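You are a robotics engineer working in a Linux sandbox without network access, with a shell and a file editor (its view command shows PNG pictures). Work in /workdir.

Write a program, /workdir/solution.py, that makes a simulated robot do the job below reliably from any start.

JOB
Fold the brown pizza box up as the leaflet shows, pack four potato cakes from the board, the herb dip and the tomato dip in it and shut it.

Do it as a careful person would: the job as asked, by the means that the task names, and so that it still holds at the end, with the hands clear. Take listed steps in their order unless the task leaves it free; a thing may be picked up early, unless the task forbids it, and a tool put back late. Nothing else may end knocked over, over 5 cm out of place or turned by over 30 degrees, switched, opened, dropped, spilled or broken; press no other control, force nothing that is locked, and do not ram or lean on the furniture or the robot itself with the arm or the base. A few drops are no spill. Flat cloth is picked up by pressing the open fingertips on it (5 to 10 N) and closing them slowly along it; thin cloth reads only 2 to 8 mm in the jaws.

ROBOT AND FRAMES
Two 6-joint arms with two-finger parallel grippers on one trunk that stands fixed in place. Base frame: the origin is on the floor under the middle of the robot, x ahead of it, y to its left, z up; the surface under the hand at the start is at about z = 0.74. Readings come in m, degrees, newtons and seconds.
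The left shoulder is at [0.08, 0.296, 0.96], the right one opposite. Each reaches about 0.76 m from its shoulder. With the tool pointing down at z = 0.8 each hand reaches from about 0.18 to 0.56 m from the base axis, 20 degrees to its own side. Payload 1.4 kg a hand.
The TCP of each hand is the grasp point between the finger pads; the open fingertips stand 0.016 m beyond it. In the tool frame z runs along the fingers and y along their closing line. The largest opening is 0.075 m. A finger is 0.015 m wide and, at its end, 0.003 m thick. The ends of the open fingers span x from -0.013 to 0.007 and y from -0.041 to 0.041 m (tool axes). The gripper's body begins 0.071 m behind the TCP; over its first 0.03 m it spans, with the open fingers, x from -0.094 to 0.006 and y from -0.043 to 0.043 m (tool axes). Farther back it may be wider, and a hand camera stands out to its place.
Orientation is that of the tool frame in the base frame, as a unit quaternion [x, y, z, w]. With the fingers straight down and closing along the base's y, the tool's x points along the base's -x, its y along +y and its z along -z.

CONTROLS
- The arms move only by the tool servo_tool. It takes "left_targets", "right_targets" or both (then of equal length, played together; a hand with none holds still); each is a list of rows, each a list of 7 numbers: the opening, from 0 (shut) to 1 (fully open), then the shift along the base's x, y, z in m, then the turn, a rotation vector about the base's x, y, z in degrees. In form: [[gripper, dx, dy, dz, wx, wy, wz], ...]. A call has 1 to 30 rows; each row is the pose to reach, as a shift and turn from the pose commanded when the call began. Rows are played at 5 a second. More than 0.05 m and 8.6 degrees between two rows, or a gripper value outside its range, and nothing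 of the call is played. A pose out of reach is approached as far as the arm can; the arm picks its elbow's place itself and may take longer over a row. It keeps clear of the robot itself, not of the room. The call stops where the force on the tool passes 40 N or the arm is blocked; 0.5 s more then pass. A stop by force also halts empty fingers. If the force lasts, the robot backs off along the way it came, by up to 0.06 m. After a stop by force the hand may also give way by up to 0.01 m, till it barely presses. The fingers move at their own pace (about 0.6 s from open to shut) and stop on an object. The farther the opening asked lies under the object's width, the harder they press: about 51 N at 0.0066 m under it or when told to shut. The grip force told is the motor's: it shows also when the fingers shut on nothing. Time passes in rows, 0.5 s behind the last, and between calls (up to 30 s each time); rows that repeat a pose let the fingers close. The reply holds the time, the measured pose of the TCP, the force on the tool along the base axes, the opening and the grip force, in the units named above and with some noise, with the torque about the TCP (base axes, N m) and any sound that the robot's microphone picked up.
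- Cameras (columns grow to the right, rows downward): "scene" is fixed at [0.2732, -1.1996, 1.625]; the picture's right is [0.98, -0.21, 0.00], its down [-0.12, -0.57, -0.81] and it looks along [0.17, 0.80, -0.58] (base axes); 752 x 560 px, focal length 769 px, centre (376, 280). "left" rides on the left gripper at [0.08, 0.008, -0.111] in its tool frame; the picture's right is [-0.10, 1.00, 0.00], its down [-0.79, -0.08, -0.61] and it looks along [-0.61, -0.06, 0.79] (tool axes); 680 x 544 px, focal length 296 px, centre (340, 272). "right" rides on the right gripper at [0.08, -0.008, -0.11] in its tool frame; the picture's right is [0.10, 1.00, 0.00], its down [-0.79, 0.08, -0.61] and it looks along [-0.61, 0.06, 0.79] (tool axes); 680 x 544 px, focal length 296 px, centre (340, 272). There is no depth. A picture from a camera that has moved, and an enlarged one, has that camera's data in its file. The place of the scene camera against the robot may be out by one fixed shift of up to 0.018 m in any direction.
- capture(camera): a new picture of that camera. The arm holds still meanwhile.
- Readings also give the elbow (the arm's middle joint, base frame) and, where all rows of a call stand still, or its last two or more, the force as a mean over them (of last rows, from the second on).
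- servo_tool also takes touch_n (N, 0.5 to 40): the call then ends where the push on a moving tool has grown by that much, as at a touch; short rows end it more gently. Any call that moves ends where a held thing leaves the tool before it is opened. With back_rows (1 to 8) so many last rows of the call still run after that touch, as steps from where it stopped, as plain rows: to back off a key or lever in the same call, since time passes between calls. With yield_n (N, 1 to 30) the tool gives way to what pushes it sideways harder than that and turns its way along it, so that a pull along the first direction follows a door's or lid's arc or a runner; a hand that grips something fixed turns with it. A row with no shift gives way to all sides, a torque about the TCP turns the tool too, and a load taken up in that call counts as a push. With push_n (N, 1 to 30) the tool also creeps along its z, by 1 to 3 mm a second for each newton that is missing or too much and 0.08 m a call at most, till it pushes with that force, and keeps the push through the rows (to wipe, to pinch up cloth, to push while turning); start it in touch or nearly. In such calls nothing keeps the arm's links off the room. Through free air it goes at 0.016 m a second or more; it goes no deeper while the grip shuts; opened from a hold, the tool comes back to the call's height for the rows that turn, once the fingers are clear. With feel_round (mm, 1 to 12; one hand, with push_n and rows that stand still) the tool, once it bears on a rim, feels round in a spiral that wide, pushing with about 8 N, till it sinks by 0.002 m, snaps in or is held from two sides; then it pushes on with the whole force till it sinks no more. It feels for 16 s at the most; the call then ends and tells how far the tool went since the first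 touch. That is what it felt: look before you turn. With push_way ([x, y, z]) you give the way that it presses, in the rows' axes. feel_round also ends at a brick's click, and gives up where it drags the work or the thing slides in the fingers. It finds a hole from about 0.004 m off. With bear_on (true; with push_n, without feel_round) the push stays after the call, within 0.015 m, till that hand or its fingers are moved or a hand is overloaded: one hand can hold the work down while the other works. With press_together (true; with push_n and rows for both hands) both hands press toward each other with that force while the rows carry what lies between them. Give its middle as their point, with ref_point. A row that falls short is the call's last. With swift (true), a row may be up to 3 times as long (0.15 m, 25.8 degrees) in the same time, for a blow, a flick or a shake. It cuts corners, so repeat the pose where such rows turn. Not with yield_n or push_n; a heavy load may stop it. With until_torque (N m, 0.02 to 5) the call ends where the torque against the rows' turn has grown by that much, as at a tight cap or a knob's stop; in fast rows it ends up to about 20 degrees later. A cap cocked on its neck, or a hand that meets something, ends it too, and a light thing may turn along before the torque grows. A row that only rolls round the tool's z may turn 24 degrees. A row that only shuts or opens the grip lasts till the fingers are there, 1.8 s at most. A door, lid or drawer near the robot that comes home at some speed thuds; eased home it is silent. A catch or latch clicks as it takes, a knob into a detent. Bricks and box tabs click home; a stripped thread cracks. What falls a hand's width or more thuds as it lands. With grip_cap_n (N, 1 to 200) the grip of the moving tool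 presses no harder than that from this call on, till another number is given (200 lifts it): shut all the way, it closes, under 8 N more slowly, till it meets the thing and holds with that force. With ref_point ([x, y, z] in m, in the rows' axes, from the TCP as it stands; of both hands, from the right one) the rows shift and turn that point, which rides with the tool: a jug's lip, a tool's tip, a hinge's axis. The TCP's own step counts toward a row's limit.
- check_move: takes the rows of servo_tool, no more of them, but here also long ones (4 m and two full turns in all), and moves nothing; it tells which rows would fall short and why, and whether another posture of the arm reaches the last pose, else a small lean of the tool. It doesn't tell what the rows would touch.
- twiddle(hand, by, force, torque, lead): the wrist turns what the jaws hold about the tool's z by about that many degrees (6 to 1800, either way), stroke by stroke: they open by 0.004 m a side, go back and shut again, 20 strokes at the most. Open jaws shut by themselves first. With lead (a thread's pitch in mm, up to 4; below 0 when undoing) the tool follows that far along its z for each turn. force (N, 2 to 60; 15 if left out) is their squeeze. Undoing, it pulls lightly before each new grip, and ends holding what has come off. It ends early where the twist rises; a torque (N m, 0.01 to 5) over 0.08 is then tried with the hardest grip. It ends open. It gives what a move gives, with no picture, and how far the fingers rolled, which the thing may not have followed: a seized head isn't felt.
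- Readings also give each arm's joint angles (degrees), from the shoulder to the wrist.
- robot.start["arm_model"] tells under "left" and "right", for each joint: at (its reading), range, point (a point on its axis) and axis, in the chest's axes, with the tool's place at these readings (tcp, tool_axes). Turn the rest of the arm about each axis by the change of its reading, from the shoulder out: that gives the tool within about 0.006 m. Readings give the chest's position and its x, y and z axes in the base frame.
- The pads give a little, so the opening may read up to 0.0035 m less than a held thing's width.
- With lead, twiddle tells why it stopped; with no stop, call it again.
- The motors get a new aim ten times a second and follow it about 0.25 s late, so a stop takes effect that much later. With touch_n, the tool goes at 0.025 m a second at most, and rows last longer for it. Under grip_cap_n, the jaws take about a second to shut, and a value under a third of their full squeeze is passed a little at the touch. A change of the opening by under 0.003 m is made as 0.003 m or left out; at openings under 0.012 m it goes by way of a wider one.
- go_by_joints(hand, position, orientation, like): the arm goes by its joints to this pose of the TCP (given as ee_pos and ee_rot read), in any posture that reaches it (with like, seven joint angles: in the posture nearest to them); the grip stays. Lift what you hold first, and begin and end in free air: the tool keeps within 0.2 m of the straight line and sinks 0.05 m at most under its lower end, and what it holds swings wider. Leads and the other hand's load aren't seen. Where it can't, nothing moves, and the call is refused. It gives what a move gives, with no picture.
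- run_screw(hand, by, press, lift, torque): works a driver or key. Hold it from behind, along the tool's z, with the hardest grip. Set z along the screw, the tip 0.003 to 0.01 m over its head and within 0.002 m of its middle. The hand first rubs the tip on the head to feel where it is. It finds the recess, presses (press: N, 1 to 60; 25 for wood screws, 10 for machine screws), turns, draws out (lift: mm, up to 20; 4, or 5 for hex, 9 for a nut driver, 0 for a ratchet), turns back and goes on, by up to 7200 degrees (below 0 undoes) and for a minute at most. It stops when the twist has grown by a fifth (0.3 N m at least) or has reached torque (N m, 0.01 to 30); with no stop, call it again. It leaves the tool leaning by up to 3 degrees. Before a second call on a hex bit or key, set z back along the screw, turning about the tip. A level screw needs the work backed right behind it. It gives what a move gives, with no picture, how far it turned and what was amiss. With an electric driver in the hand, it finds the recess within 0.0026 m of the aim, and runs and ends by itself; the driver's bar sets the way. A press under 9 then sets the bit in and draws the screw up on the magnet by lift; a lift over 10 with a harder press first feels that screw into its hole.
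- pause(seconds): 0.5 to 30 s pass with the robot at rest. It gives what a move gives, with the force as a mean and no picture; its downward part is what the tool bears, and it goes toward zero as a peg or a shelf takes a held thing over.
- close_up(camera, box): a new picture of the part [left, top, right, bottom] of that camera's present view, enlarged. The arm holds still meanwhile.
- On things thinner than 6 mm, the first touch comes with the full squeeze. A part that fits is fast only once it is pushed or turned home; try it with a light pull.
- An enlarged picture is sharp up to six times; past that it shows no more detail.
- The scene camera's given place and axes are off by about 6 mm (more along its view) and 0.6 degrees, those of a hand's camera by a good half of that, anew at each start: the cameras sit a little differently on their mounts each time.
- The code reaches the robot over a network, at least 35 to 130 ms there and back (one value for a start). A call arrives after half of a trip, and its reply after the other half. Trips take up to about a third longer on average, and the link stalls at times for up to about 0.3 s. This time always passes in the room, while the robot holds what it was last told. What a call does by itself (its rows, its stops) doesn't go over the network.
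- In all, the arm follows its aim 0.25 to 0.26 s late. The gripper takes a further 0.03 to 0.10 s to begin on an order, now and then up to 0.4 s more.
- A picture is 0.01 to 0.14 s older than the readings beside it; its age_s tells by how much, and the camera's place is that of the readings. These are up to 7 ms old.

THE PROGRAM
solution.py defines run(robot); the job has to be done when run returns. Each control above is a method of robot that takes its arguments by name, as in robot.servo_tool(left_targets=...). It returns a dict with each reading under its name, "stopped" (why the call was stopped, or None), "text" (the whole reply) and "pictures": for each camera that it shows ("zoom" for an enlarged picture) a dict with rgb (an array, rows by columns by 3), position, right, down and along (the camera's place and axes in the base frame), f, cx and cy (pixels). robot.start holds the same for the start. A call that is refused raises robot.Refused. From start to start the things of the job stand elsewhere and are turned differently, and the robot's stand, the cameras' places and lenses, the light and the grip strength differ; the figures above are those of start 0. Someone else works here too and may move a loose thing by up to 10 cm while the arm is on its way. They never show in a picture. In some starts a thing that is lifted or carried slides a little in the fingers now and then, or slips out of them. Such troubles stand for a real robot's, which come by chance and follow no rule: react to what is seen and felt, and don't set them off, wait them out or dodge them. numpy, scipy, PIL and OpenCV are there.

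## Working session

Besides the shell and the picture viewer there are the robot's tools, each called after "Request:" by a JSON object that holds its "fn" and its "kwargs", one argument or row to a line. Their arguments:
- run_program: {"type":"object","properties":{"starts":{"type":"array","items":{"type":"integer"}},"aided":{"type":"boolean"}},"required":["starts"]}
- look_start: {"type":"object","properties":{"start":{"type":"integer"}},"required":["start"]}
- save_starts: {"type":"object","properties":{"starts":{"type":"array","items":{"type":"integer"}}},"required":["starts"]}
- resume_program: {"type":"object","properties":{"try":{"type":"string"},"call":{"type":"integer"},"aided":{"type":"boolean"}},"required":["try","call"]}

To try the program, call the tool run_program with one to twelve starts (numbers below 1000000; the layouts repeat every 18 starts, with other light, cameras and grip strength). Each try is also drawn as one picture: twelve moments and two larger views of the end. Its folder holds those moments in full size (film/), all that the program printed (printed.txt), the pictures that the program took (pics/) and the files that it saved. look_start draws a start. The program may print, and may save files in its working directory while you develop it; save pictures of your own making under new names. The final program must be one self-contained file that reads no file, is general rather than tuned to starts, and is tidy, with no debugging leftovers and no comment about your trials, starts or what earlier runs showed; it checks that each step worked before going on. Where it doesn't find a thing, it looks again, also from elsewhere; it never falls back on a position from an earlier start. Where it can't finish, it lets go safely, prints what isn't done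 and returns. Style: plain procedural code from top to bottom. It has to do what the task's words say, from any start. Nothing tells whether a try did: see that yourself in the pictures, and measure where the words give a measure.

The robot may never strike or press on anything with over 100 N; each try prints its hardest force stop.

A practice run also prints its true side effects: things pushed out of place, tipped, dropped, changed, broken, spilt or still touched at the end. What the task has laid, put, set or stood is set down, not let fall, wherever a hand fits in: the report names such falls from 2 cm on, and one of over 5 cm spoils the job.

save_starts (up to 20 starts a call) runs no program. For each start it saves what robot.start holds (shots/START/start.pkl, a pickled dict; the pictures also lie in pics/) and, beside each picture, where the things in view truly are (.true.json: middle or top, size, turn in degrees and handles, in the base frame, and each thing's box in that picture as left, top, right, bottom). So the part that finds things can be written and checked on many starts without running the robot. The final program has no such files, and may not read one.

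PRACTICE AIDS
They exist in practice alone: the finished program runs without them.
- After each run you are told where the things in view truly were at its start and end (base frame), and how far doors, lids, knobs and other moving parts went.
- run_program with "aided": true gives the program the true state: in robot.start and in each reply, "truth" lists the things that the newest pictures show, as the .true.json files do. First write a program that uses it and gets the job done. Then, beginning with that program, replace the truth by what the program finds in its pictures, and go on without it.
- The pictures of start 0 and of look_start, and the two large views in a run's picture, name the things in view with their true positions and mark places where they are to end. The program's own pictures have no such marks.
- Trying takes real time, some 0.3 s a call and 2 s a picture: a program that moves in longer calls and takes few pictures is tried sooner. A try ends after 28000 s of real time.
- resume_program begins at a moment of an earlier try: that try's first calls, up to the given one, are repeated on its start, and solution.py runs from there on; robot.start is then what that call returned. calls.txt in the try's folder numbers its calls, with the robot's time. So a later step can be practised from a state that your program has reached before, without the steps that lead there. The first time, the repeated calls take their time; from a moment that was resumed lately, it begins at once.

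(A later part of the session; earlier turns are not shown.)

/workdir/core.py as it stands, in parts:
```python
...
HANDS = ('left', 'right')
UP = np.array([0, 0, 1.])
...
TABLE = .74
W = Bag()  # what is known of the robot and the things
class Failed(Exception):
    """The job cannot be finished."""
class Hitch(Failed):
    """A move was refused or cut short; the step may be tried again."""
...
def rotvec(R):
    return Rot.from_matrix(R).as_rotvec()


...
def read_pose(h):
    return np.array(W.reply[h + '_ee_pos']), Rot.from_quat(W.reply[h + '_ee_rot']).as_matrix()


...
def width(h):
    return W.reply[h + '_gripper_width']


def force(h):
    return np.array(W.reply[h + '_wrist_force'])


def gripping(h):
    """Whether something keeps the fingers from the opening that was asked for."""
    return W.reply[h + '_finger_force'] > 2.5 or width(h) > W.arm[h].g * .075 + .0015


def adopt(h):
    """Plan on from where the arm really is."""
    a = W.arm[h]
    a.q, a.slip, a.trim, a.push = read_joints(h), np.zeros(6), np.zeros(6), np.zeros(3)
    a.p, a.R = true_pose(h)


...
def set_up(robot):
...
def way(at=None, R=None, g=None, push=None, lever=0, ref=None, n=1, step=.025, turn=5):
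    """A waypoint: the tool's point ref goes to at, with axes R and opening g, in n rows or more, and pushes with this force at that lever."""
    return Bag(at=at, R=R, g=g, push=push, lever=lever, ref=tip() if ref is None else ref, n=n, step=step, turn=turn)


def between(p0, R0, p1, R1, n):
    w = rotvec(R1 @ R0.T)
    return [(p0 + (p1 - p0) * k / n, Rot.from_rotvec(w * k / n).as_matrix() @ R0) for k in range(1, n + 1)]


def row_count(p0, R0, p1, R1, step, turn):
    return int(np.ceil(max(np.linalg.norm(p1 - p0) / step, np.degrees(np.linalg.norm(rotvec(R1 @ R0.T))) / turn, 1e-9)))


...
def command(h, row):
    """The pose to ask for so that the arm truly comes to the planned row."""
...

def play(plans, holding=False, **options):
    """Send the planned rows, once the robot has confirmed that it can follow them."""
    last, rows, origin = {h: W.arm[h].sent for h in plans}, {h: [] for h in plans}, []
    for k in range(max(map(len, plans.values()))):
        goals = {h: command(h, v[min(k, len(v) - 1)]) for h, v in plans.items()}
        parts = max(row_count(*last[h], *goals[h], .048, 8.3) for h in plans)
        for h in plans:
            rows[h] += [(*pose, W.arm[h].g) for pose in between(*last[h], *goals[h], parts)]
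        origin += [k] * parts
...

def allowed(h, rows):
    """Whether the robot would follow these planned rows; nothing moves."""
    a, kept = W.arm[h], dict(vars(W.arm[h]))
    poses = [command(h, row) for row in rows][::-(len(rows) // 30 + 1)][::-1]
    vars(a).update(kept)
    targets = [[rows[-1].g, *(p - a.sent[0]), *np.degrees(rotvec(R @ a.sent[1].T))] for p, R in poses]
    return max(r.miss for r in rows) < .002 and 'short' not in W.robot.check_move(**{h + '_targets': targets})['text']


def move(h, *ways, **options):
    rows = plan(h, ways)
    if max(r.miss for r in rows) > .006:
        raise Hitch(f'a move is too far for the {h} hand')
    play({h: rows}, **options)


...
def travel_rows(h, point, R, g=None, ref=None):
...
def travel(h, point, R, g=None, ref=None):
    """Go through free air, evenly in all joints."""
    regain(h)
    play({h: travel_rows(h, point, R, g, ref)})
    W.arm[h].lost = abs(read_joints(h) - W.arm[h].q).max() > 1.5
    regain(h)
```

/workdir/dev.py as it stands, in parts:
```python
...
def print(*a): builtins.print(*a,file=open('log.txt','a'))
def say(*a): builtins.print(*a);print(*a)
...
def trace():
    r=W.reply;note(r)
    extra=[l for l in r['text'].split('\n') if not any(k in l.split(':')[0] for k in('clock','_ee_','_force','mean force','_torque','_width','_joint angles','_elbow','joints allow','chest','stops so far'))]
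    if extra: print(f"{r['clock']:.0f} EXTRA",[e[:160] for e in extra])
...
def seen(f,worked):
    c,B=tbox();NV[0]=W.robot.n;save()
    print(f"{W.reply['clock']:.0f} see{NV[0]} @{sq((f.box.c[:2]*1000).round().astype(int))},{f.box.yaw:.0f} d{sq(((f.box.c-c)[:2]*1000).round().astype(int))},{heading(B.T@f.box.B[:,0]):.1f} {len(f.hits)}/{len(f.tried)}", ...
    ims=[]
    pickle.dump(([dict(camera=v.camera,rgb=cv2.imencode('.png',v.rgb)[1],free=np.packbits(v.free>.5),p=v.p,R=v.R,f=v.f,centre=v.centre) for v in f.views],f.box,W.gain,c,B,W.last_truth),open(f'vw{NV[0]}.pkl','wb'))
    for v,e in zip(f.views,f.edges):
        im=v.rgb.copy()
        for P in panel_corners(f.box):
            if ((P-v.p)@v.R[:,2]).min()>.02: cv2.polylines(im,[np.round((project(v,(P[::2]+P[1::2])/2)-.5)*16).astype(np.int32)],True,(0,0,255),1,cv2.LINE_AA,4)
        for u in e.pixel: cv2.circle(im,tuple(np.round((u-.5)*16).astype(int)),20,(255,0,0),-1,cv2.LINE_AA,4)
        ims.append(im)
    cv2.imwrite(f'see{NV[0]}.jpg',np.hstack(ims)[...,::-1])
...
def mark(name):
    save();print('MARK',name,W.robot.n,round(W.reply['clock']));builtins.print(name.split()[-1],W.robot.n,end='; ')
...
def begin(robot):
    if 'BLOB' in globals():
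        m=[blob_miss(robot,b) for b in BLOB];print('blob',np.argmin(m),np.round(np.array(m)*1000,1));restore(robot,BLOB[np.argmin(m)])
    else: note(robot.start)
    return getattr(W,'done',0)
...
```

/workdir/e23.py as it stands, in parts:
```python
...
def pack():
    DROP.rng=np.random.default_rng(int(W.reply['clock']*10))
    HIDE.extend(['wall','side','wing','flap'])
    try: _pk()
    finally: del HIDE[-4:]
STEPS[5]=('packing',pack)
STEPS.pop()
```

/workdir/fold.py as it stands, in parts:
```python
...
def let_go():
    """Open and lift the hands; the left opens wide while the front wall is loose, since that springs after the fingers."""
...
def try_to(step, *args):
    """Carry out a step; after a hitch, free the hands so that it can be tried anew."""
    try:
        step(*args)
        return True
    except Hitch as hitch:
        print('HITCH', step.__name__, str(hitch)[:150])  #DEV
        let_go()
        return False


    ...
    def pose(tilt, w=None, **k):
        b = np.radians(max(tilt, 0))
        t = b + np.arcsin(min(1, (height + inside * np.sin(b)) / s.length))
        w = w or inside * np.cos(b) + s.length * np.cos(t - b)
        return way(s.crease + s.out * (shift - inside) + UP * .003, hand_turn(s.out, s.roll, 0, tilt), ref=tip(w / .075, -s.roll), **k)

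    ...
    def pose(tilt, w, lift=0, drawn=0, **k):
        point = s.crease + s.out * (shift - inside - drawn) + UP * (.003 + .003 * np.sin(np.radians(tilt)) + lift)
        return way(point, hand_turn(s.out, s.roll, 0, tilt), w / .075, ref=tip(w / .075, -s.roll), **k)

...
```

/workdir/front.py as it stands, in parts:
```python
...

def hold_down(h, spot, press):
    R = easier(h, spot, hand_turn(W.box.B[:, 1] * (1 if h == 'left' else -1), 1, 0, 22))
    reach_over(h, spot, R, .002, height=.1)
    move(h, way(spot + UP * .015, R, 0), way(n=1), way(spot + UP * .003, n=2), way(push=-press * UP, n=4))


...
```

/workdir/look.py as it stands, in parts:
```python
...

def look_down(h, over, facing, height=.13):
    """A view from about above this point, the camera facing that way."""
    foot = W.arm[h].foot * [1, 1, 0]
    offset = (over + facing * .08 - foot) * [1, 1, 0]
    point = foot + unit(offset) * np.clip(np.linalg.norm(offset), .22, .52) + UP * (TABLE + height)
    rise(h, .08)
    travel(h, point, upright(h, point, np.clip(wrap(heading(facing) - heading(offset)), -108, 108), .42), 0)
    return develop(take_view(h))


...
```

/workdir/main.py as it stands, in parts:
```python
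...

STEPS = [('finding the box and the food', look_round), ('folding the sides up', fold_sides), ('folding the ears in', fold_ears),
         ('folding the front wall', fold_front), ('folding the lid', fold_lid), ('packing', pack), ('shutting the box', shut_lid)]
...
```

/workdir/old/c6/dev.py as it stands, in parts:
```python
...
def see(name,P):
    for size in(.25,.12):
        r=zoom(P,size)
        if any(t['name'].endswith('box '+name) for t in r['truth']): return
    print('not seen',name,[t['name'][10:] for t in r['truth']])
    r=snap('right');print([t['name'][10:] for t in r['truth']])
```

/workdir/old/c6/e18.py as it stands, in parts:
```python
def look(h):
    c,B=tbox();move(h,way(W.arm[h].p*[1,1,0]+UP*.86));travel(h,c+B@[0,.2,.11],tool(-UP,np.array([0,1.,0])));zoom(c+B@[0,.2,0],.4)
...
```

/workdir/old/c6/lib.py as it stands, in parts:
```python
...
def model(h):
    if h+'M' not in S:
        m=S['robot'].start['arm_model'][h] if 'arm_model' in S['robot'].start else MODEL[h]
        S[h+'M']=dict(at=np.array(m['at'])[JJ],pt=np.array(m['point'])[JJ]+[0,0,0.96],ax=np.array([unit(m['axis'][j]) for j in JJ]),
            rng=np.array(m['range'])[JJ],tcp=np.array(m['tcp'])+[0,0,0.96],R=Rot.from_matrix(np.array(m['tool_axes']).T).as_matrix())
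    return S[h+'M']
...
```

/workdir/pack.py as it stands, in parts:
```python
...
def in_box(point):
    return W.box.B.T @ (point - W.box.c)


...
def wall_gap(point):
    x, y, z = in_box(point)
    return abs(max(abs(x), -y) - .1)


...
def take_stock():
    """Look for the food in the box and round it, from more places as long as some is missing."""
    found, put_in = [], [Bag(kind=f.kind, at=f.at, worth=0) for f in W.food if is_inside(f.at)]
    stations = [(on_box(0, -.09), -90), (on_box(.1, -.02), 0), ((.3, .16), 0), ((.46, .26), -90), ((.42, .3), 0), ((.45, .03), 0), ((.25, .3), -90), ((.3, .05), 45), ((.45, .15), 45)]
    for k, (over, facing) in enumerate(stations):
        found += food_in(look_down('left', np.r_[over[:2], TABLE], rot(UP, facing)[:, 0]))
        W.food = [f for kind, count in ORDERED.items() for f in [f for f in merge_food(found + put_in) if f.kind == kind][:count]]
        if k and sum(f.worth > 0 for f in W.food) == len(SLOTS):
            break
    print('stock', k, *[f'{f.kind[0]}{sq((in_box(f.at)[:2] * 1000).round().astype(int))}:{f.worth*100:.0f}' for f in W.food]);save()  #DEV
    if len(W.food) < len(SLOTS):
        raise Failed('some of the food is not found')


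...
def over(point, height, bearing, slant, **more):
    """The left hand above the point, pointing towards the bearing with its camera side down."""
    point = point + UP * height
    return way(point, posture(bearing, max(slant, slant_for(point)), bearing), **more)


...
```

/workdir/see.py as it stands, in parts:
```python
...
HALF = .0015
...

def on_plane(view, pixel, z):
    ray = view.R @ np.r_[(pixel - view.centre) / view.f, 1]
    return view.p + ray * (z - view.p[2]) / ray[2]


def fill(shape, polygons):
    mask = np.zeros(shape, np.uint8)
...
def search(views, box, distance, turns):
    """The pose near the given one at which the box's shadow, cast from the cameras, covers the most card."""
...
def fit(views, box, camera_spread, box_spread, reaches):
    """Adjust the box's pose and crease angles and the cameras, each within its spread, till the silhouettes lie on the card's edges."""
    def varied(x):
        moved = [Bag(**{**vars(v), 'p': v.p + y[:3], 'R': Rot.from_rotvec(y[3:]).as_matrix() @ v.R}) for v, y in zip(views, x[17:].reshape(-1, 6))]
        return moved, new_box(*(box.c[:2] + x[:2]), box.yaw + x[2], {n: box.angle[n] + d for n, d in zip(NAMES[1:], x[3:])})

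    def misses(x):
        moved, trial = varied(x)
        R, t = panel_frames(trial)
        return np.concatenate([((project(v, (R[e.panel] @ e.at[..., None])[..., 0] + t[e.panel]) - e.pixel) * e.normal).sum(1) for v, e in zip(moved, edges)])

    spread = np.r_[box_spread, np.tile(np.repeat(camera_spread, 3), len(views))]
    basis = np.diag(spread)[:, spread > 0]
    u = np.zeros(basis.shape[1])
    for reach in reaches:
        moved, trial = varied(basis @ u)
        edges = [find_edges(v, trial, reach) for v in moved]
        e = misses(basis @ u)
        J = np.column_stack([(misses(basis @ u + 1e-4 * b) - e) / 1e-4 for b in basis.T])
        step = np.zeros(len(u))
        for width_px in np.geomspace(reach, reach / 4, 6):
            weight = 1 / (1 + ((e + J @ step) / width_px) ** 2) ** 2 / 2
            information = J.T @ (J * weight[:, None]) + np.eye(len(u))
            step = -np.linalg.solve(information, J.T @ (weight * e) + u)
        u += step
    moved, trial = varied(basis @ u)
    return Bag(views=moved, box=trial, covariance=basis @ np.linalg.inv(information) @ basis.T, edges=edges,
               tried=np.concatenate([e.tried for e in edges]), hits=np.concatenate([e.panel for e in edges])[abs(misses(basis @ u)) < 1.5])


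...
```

```bash
cd /workdir && python - <<'E'
def edit(f,*pairs):
    s=open(f).read()
    for a,b in pairs:
        assert s.count(a)==1,(f,a)
        s=s.replace(a,b)
    open(f,'w').write(s)
s=open('core.py').read()
i,j=s.index('def play('),s.index('def allowed(')
s=s[:i]+'''def play(h, planned, holding=False, **options):
    """Send the planned rows, once the robot has confirmed that it can follow them."""
    a, last, rows, origin = W.arm[h], W.arm[h].sent, [], []
    for k, row in enumerate(planned):
        goal = command(h, row)
        poses = between(*last, *goal, row_count(*last, *goal, .048, 8.3))
        rows += [(*pose, row.g) for pose in poses]
        origin += [k] * len(poses)
        last = goal
    done = 0
    while done < len(rows):
        targets = np.array([[g, *(p - a.sent[0]), *np.degrees(rotvec(R @ a.sent[1].T))] for p, R, g in rows[done:done + 30]])
        count = np.argmax(np.r_[np.linalg.norm(targets[:, 4:], axis=1), 180] > 150)
        call = {h + '_targets': targets[:count].tolist()}
        verdict = W.robot.check_move(**call)['text']
        if 'short' in verdict:
            adopt(h)
            raise Hitch(verdict)
        W.reply = W.robot.servo_tool(**call, **options)
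        a.sent = rows[done + count - 1][:2]
        W.clicks += 'click' in W.reply['text']
        trace()  #DEV
        fell_short = 'out of reach' in W.reply['text'] and not re.search(r': row 1 \\(.*posture; short by 0.0 m', W.reply['text'])
        if W.reply['stopped'] or fell_short:
            for hand in HANDS:
                adopt(hand)
                W.arm[hand].sent, W.arm[hand].lost = read_pose(hand), True
            slipped = re.search(r'stopped in row (\\d+).*left the tool', W.reply['text'])
            if slipped and (not holding or gripping(h)):  # nothing is lost, so go on from that row
                return play(h, planned[origin[min(done + int(slipped[1]), len(rows) - 1)]:], holding, **options)
            raise Hitch(W.reply['stopped'] or 'a move fell short')
        done += count


'''+s[j:]
s=s.replace("play({h: rows}, **options)","play(h, rows, **options)").replace("play({h: travel_rows(h, point, R, g, ref)})","play(h, travel_rows(h, point, R, g, ref))")
open('core.py','w').write(s)
edit('fold.py',("        print('HITCH', step.__name__, str(hitch)[:150])  #DEV\n","        print(f'Hitch in {step.__name__}: {hitch}')\n"))
edit('see.py',("@ basis.T, edges=edges,\n","@ basis.T,\n"))
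edit('dev.py',("for v,e in zip(f.views,f.edges):","for v in f.views:"),("        for u in e.pixel: cv2.circle(im,tuple(np.round((u-.5)*16).astype(int)),20,(255,0,0),-1,cv2.LINE_AA,4)\n",""))
s=open('main.py').read()
s=s[:s.index('STEPS = [')]+'''STEPS = {'finding the box and the food': look_round, 'folding the sides up': fold_sides, 'folding the ears in': fold_ears,
         'folding the front wall': fold_front, 'folding the lid': fold_lid, 'packing': pack, 'shutting the box': shut_lid}


def carry_out(step):
    """Give a step three tries, looking at the box anew in between."""
    for attempt in range(3):
        if try_to(step):
            return
        if step is not look_round:
            try_to(observe, -.1, (), 'left')
    raise Failed('the arms are hindered')


def run(robot):
    set_up(robot)
    to_do = list(STEPS)
    del to_do[:begin(robot)]  #DEV
    try:
        while to_do:
            carry_out(STEPS[to_do[0]])
            W.done = len(STEPS) - len(to_do) + 1;mark(to_do[0])  #DEV
            to_do.pop(0)
        print('The box is folded, packed and shut.')
    except (Failed, robot.Refused) as reason:
        say('FAILED', reason)  #DEV
        print(f'Not done: {", ".join(to_do)} ({reason}).')
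    with suppress(robot.Refused):
        let_go()
        for h in HANDS:
            try_to(park, h)
'''
open('main.py','w').write(s)
edit('e0.py',("STEPS[5]=('packing',pack)","STEPS['packing']=pack"))
edit('e23.py',("STEPS[5]=('packing',pack)\nSTEPS.pop()","STEPS['packing']=pack\nSTEPS.popitem()"))
E
cat > final.sh <<'E'
#!/bin/bash
cat core.py see.py look.py fold.py front.py lid.py pack.py main.py | grep -v '#DEV' > solution.py
python - <<'P'
import ast,builtins,collections
src=open('solution.py').read();t=ast.parse(src)
top=set()
for n in t.body:
    if isinstance(n,(ast.FunctionDef,ast.ClassDef)): top.add(n.name)
    elif isinstance(n,ast.Assign): top|={x.id for g in n.targets for x in ast.walk(g) if isinstance(x,ast.Name)}
    elif isinstance(n,(ast.Import,ast.ImportFrom)): top|={(a.asname or a.name) for a in n.names}
loads=collections.Counter(x.id for x in ast.walk(t) if isinstance(x,ast.Name) and isinstance(x.ctx,ast.Load))
print('unused top:',[n for n in top if not loads[n] and n!='run'])
for f in t.body:
    if isinstance(f,ast.FunctionDef):
        st={x.id for x in ast.walk(f) if isinstance(x,ast.Name) and isinstance(x.ctx,ast.Store)}|{x.arg for x in ast.walk(f) if isinstance(x,ast.arg)}|{x.name for x in ast.walk(f) if isinstance(x,(ast.FunctionDef,ast.ExceptHandler)) and x is not f and x.name}
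        ld={x.id for x in ast.walk(f) if isinstance(x,ast.Name) and isinstance(x.ctx,ast.Load)}
        if st-ld-{'_','attempt'}: print(f.name,'unused',st-ld-{'_','attempt'})
        if ld-st-top-set(dir(builtins)): print(f.name,'UNDEFINED',ld-st-top-set(dir(builtins)))
        sh={n for n in st&top}
        if sh: print(f.name,'shadows',sh)
print(len(src.splitlines()),'lines, longest',max(map(len,src.splitlines())))
P
E
chmod +x final.sh; ./final.sh; awk 'length>150' solution.py | wc -l; grep -n "#" solution.py | grep -v -- "-----" | cut -c1-200
```

```text
unused top: ['force', 'on_plane']
look_down shadows {'over'}
wall_gap unused {'z'}
take_stock shadows {'over'}
1563 lines, longest 183
24
18:USED = [0, 1, 3, 4, 5, 6]  # of the seven joint readings, the third never changes
19:FRICTION = np.array([.35, 1.2, .9, .75, .75, .75])  # degrees by which a joint trails its command
20:STIFFNESS = np.radians([80, 80, 80, 10, 10, 10])  # N m a degree
21:SAG = np.array([0, 0, 0, 5.7, 6.9, 0])  # degrees a metre of the hand's lever, between command and reading
22:DROOP = np.array([0, 0, 0, 4.3, 3.1, 3.1])  # the same, between reading and link
24:W = Bag()  # what is known of the robot and the things
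242:            if slipped and (not holding or gripping(h)):  # nothing is lost, so go on from that row
330:# Name: (panel it hangs on, a point of its crease, the way it points when flat, outline). The box's +x is its near side, +y its lid.
462:    rgb[..., 0] = np.maximum(rgb[..., 0], (rgb[..., 0] > 247) * (1.8 * rgb[..., 1] - .8 * rgb[..., 2]))  # red burns out first on bright card
676:# Fingertip x, y, z, then the bearing that the fingers lean towards, their lean and the hand's roll.
868:# Where along its crease a flap is worked, its length, and the hand's tilt for lifting it and for folding it over.
971:    W.box.angle.update({'far front ear': -13, 'far back ear': -13})  # the floor has splayed them
1039:# Stages of the roll: the front wall's angle, the inner wall's angle to it, how far out on it the fingertip bears, the hand's tilt and the jaws' spare width.
1315:# How far the jaws are asked to shut on a thing, how hard they may press it, and how high they carry it over a wall.
1318:# Places in the box, filled from the back to the front.
1418:            item.at = seen_here[0].at - doubt * ahead * ((seen_here[0].at - item.at) @ ahead)  # a flat view misjudges distance
1454:    tipping, beyond = (16, .014) if slot in SLOTS[-2:] else (8, 0)  # the front row has to get past the front wall's rim
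```

```bash
cd /workdir && python - <<'E'
def edit(f,*pairs):
    s=open(f).read()
    for a,b in pairs:
        assert s.count(a)==1,(f,a)
        s=s.replace(a,b)
    open(f,'w').write(s)
F='''def force(h):
    return np.array(W.reply[h + '_wrist_force'])


'''
O='''def on_plane(view, pixel, z):
    ray = view.R @ np.r_[(pixel - view.centre) / view.f, 1]
    return view.p + ray * (z - view.p[2]) / ray[2]


'''
edit('core.py',(F,''));edit('see.py',(O,''));open('dev.py','a').write(F+O)
edit('look.py',("def look_down(h, over, facing","def look_down(h, spot, facing"),("offset = (over + facing","offset = (spot + facing"))
edit('pack.py',("x, y, z = in_box(point)","x, y, _ = in_box(point)"),("for k, (over, facing) in","for k, (spot, facing) in"),("np.r_[over[:2], TABLE]","np.r_[spot[:2], TABLE]"))
E
for f in core see look fold front lid pack main; do grep -v '#DEV' $f.py | awk -v f=$f 'length>150{print f": "$0}'; done
```

```text
core:     return Bag(zero=model.zero - errors[:6], axes=model.axes @ Q.T, points=points[:6], tcp=points[6], tool=Q @ model.tool, limits=model.limits, droop=DROOP)
core:             W.reply = W.robot.go_by_joints(hand=h, position=a.sent[0].tolist(), orientation=Rot.from_matrix(a.sent[1]).as_quat().tolist(), like=joints)
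core:                    limits=np.array(m['range'])[USED], tcp=np.array(m['tcp']) + chest, tool=Rot.from_matrix(np.array(m['tool_axes']).T).as_matrix(), droop=np.zeros(6))
see: FINGER = np.array([(x, y, z) for x, back, z in ((.012, .008, .022), (-.012, .008, .022), (.012, .028, -.06), (-.05, .028, -.06)) for y in (-.004, back)])
see:     return Bag(panel=SAMPLE_PANEL[j], at=SAMPLE_AT[j] + np.outer(side[j], UP), normal=normal[j], pixel=pixel[j] + normal[j] * found[good, None], tried=SAMPLE_PANEL[i])
see:         return np.concatenate([((project(v, (R[e.panel] @ e.at[..., None])[..., 0] + t[e.panel]) - e.pixel) * e.normal).sum(1) for v, e in zip(moved, edges)])
see:             other = max((refined(reshaped(scanned, {name: scanned.angle[name] + d}), [*{*best.loose, name}]) for d in (0, -12, 12)), key=lambda f: f.merit)
see:     best.sure = len(best.hits) > 60 and best.share > .7 and all(sum(best.hits == i) + 4 >= .35 * sum(best.tried == i) for i in map(NAMES.index, worked))
see:     for kind, colour, height, shape in (('cake', (view.warmth > .28 - view.light / 2300) & (view.green > -.07), .014, disc), ('tomato dip', view.green < -.07, .026, ring),
look:     'right': [(.38, -.5, .86, 90, 20, -45), (.38, -.5, .88, 45, 40, 45), (.4, -.4, .86, -45, 30, 90), (.3, -.15, .9, -45, 40, 135), (.4, -.2, .87, 0, 0, 70),
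look:     for distance, turn, height, lost in ((.04, 9, .13, False), (.15, 39, .15, False), (.15, 39, .13, False), (.06, 15, .18, True), (.15, 39, .14, False))[far:]:
fold:     move(h, way(start.at + UP * .01, start.R, opening / .075, ref=start.ref), way(n=3), pose(-dip, opening, n=2), way(push=-press * UP, n=5), way(n=1),
fold:     move(h, *[pose(b, push=-np.interp(b, (24, 42), (press, 13)) * UP + np.interp(b, (24, 42), (3, 1)) * s.inward) for b in np.arange(0, tilt + 1, 3)], way(n=1))
fold:     move(h, pose(tilt, opening, g=opening / .075, push=-4 * UP, n=4), way(end.at + UP * .012, push=0 * UP, ref=end.ref, n=2), way(end.at + UP * .02, end.R, ref=end.ref))
fold:         return np.degrees(b), min(.075, (inside + s.length * np.cos(t)) * np.cos(b) + (s.length * np.sin(t) - .003) * np.sin(b) + .0015 * np.sin(t - b))
fold:     bent = lambda a: pose(*straddle(s, landed, a), drawn=drawn(a), push=-press * UP + np.interp(a, (s.angle, 110, 145, 170), (1.5, 4, 4, 2)) * s.inward, turn=6.5)
fold:     easing = [pose(*straddle(s, landed, a), drawn=drawn(goal), push=-np.interp(a, (90, goal), (8, press)) * UP, turn=6.5) for a in np.linspace(goal, 90, 7)[1:]]
fold:     move(h, way(start.at + UP * .05, start.R, (leaning + .03) / .075), start, way(n=2), way(g=.15, n=3), pose(90, g=0, n=3), way(push=-2 * UP, n=2), grip_cap_n=40)
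front: # Stages of the roll: the front wall's angle, the inner wall's angle to it, how far out on it the fingertip bears, the hand's tilt and the jaws' spare width.
front: ROLL = [(64, 30, .035, 50, .03), (78, 40, .032, 52, .025), (82, 60, .037, 52, .01), (84, 72, .037, 44, .006), (85, 84, .033, 36, .005), (85, 96, .032, 28, .004),
front:     return way(on_box(x, -.1015 - point[0], HALF + point[1]), hand_turn(out, 1, slant, -tilt), w / .075, push[0] * out + push[1] * UP, ref=tip(w / .075, -1), step=.012)
lid:         point = on_box(.092, .1015 + .0535 * np.cos(a) + .075 * np.cos(t) - .02 * np.sin(t), HALF + .0535 * np.sin(a) + .075 * np.sin(t) + .02 * np.cos(t))
lid:     move(h, *[pose(a, min(a * .5, 8 + a * .22), push=rot(across, a) @ UP * np.interp(a, (0, 17, 60), (0, 2, 3.5))) for a in np.linspace(W.box.angle['back wall'], 42, 10)], way(n=3))
pack:     stations = [(on_box(0, -.09), -90), (on_box(.1, -.02), 0), ((.3, .16), 0), ((.46, .26), -90), ((.42, .3), 0), ((.45, .03), 0), ((.25, .3), -90), ((.3, .05), 45), ((.45, .15), 45)]
```

```bash
cd /workdir && ./final.sh && cp solution.py /tmp/before_wrap.py && python - <<'E'
import re
def brk(f,*marks):
    """break the line holding mark a at the '|' with the given indent"""
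    s=open(f).read()
    for m,ind in marks:
        a=m.replace('|',' ');assert s.count(a)==1,(f,a,s.count(a))
        s=s.replace(a,m.replace('|','\n'+' '*ind))
    open(f,'w').write(s)
brk('core.py',("tcp=points[6],|tool=Q @ model.tool",15),("position=a.sent[0].tolist(),|orientation",43),("+ chest,|tool=Rot.from_matrix(np.array(m['tool_axes'])",19))
brk('see.py',("(-.05, .028, -.06))|for y in (-.004, back)",19),("normal=normal[j],|pixel=pixel[j]",15),("* e.normal).sum(1)|for v, e in zip(moved, edges)",31),
 ("for d in (0, -12, 12)),|key=lambda f: f.merit",24),(".35 * sum(best.tried == i)|for i in map",64),(".014, disc),|('tomato dip'",40))
brk('fold.py',("pose(-dip, opening, n=2),|way(push=-press * UP, n=5)",9),("(3, 1)) * s.inward)|for b in np.arange",14),("ref=end.ref, n=2),|way(end.at + UP * .02",9),
 ("drawn=drawn(a),|push=-press",26),("turn=6.5)|for a in np.linspace(goal, 90, 7)",14),("start, way(n=2),|way(g=.15, n=3)",9))
brk('front.py',("w / .075,|push[0] * out",15))
brk('lid.py',("- .02 * np.sin(t),|HALF",23),("(0, 2, 3.5)))|for a in np.linspace",14))
brk('pack.py',("((.42, .3), 0),|((.45, .03), 0)",16))
def edit(f,*pairs):
    s=open(f).read()
    for a,b in pairs:
        assert s.count(a)==1,(f,a)
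        s=s.replace(a,b)
    open(f,'w').write(s)
edit('look.py',("(.3, -.15, .9, -45, 40, 135), (.4, -.2, .87, 0, 0, 70),\n              (.38, -.35, .86, 180, 20, 0), (.4, -.3, .86, 0, 30, -45), (.32, -.08, .86, 0, 0, -45), (.38","(.3, -.15, .9, -45, 40, 135),\n              (.4, -.2, .87, 0, 0, 70), (.38, -.35, .86, 180, 20, 0), (.4, -.3, .86, 0, 30, -45), (.32, -.08, .86, 0, 0, -45),\n              (.38"),
 ("    for distance, turn, height, lost in ((.04, 9, .13, False), (.15, 39, .15, False), (.15, 39, .13, False), (.06, 15, .18, True), (.15, 39, .14, False))[far:]:","    looks = (.04, 9, .13, False), (.15, 39, .15, False), (.15, 39, .13, False), (.06, 15, .18, True), (.15, 39, .14, False)\n    for distance, turn, height, lost in looks[far:]:"))
edit('fold.py',("        return np.degrees(b), min(.075, (inside + s.length * np.cos(t)) * np.cos(b) + (s.length * np.sin(t) - .003) * np.sin(b) + .0015 * np.sin(t - b))","        span = (inside + s.length * np.cos(t)) * np.cos(b) + (s.length * np.sin(t) - .003) * np.sin(b) + .0015 * np.sin(t - b)\n        return np.degrees(b), min(.075, span)"))
s=open('front.py').read()
i,j=s.index('# Stages of the roll'),s.index('\n\n\ndef hold_down')
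s=s[:i]+'''# Stages of the roll: the front wall's angle, the inner wall's angle to it, how far out on it the fingertip bears,
# the hand's tilt and the jaws' spare width.
ROLL = [(64, 30, .035, 50, .03), (78, 40, .032, 52, .025), (82, 60, .037, 52, .01), (84, 72, .037, 44, .006),
        (85, 84, .033, 36, .005), (85, 96, .032, 28, .004), (86, 108, .032, 20, .004), (87, 120, .035, 12, .004),
        (88, 132, .039, 6, .004), (89, 146, .04, 2, .003), (90, 160, .039, 0, .002)]'''+s[j:]
open('front.py','w').write(s)
E
./final.sh; python - <<'E'
import ast,difflib
a,b=(ast.unparse(ast.parse(open(f).read())).splitlines() for f in('/tmp/before_wrap.py','/workdir/solution.py'))
for l in difflib.unified_diff(a,b,n=0,lineterm=''): print(l[:170])
E
cp solution.py old/final_v1.py
```

```text
unused top: []
1554 lines, longest 183
unused top: []
1578 lines, longest 150
--- 
+++ 
@@ -590 +590,2 @@
-    for distance, turn, height, lost in ((0.04, 9, 0.13, False), (0.15, 39, 0.15, False), (0.15, 39, 0.13, False), (0.06, 15, 0.18, True), (0.15, 39, 0.14, False))[far:]
+    looks = ((0.04, 9, 0.13, False), (0.15, 39, 0.15, False), (0.15, 39, 0.13, False), (0.06, 15, 0.18, True), (0.15, 39, 0.14, False))
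+    for distance, turn, height, lost in looks[far:]:
@@ -761 +762,2 @@
-        return (np.degrees(b), min(0.075, (inside + s.length * np.cos(t)) * np.cos(b) + (s.length * np.sin(t) - 0.003) * np.sin(b) + 0.0015 * np.sin(t - b)))
+        span = (inside + s.length * np.cos(t)) * np.cos(b) + (s.length * np.sin(t) - 0.003) * np.sin(b) + 0.0015 * np.sin(t - b)
+        return (np.degrees(b), min(0.075, span))
```

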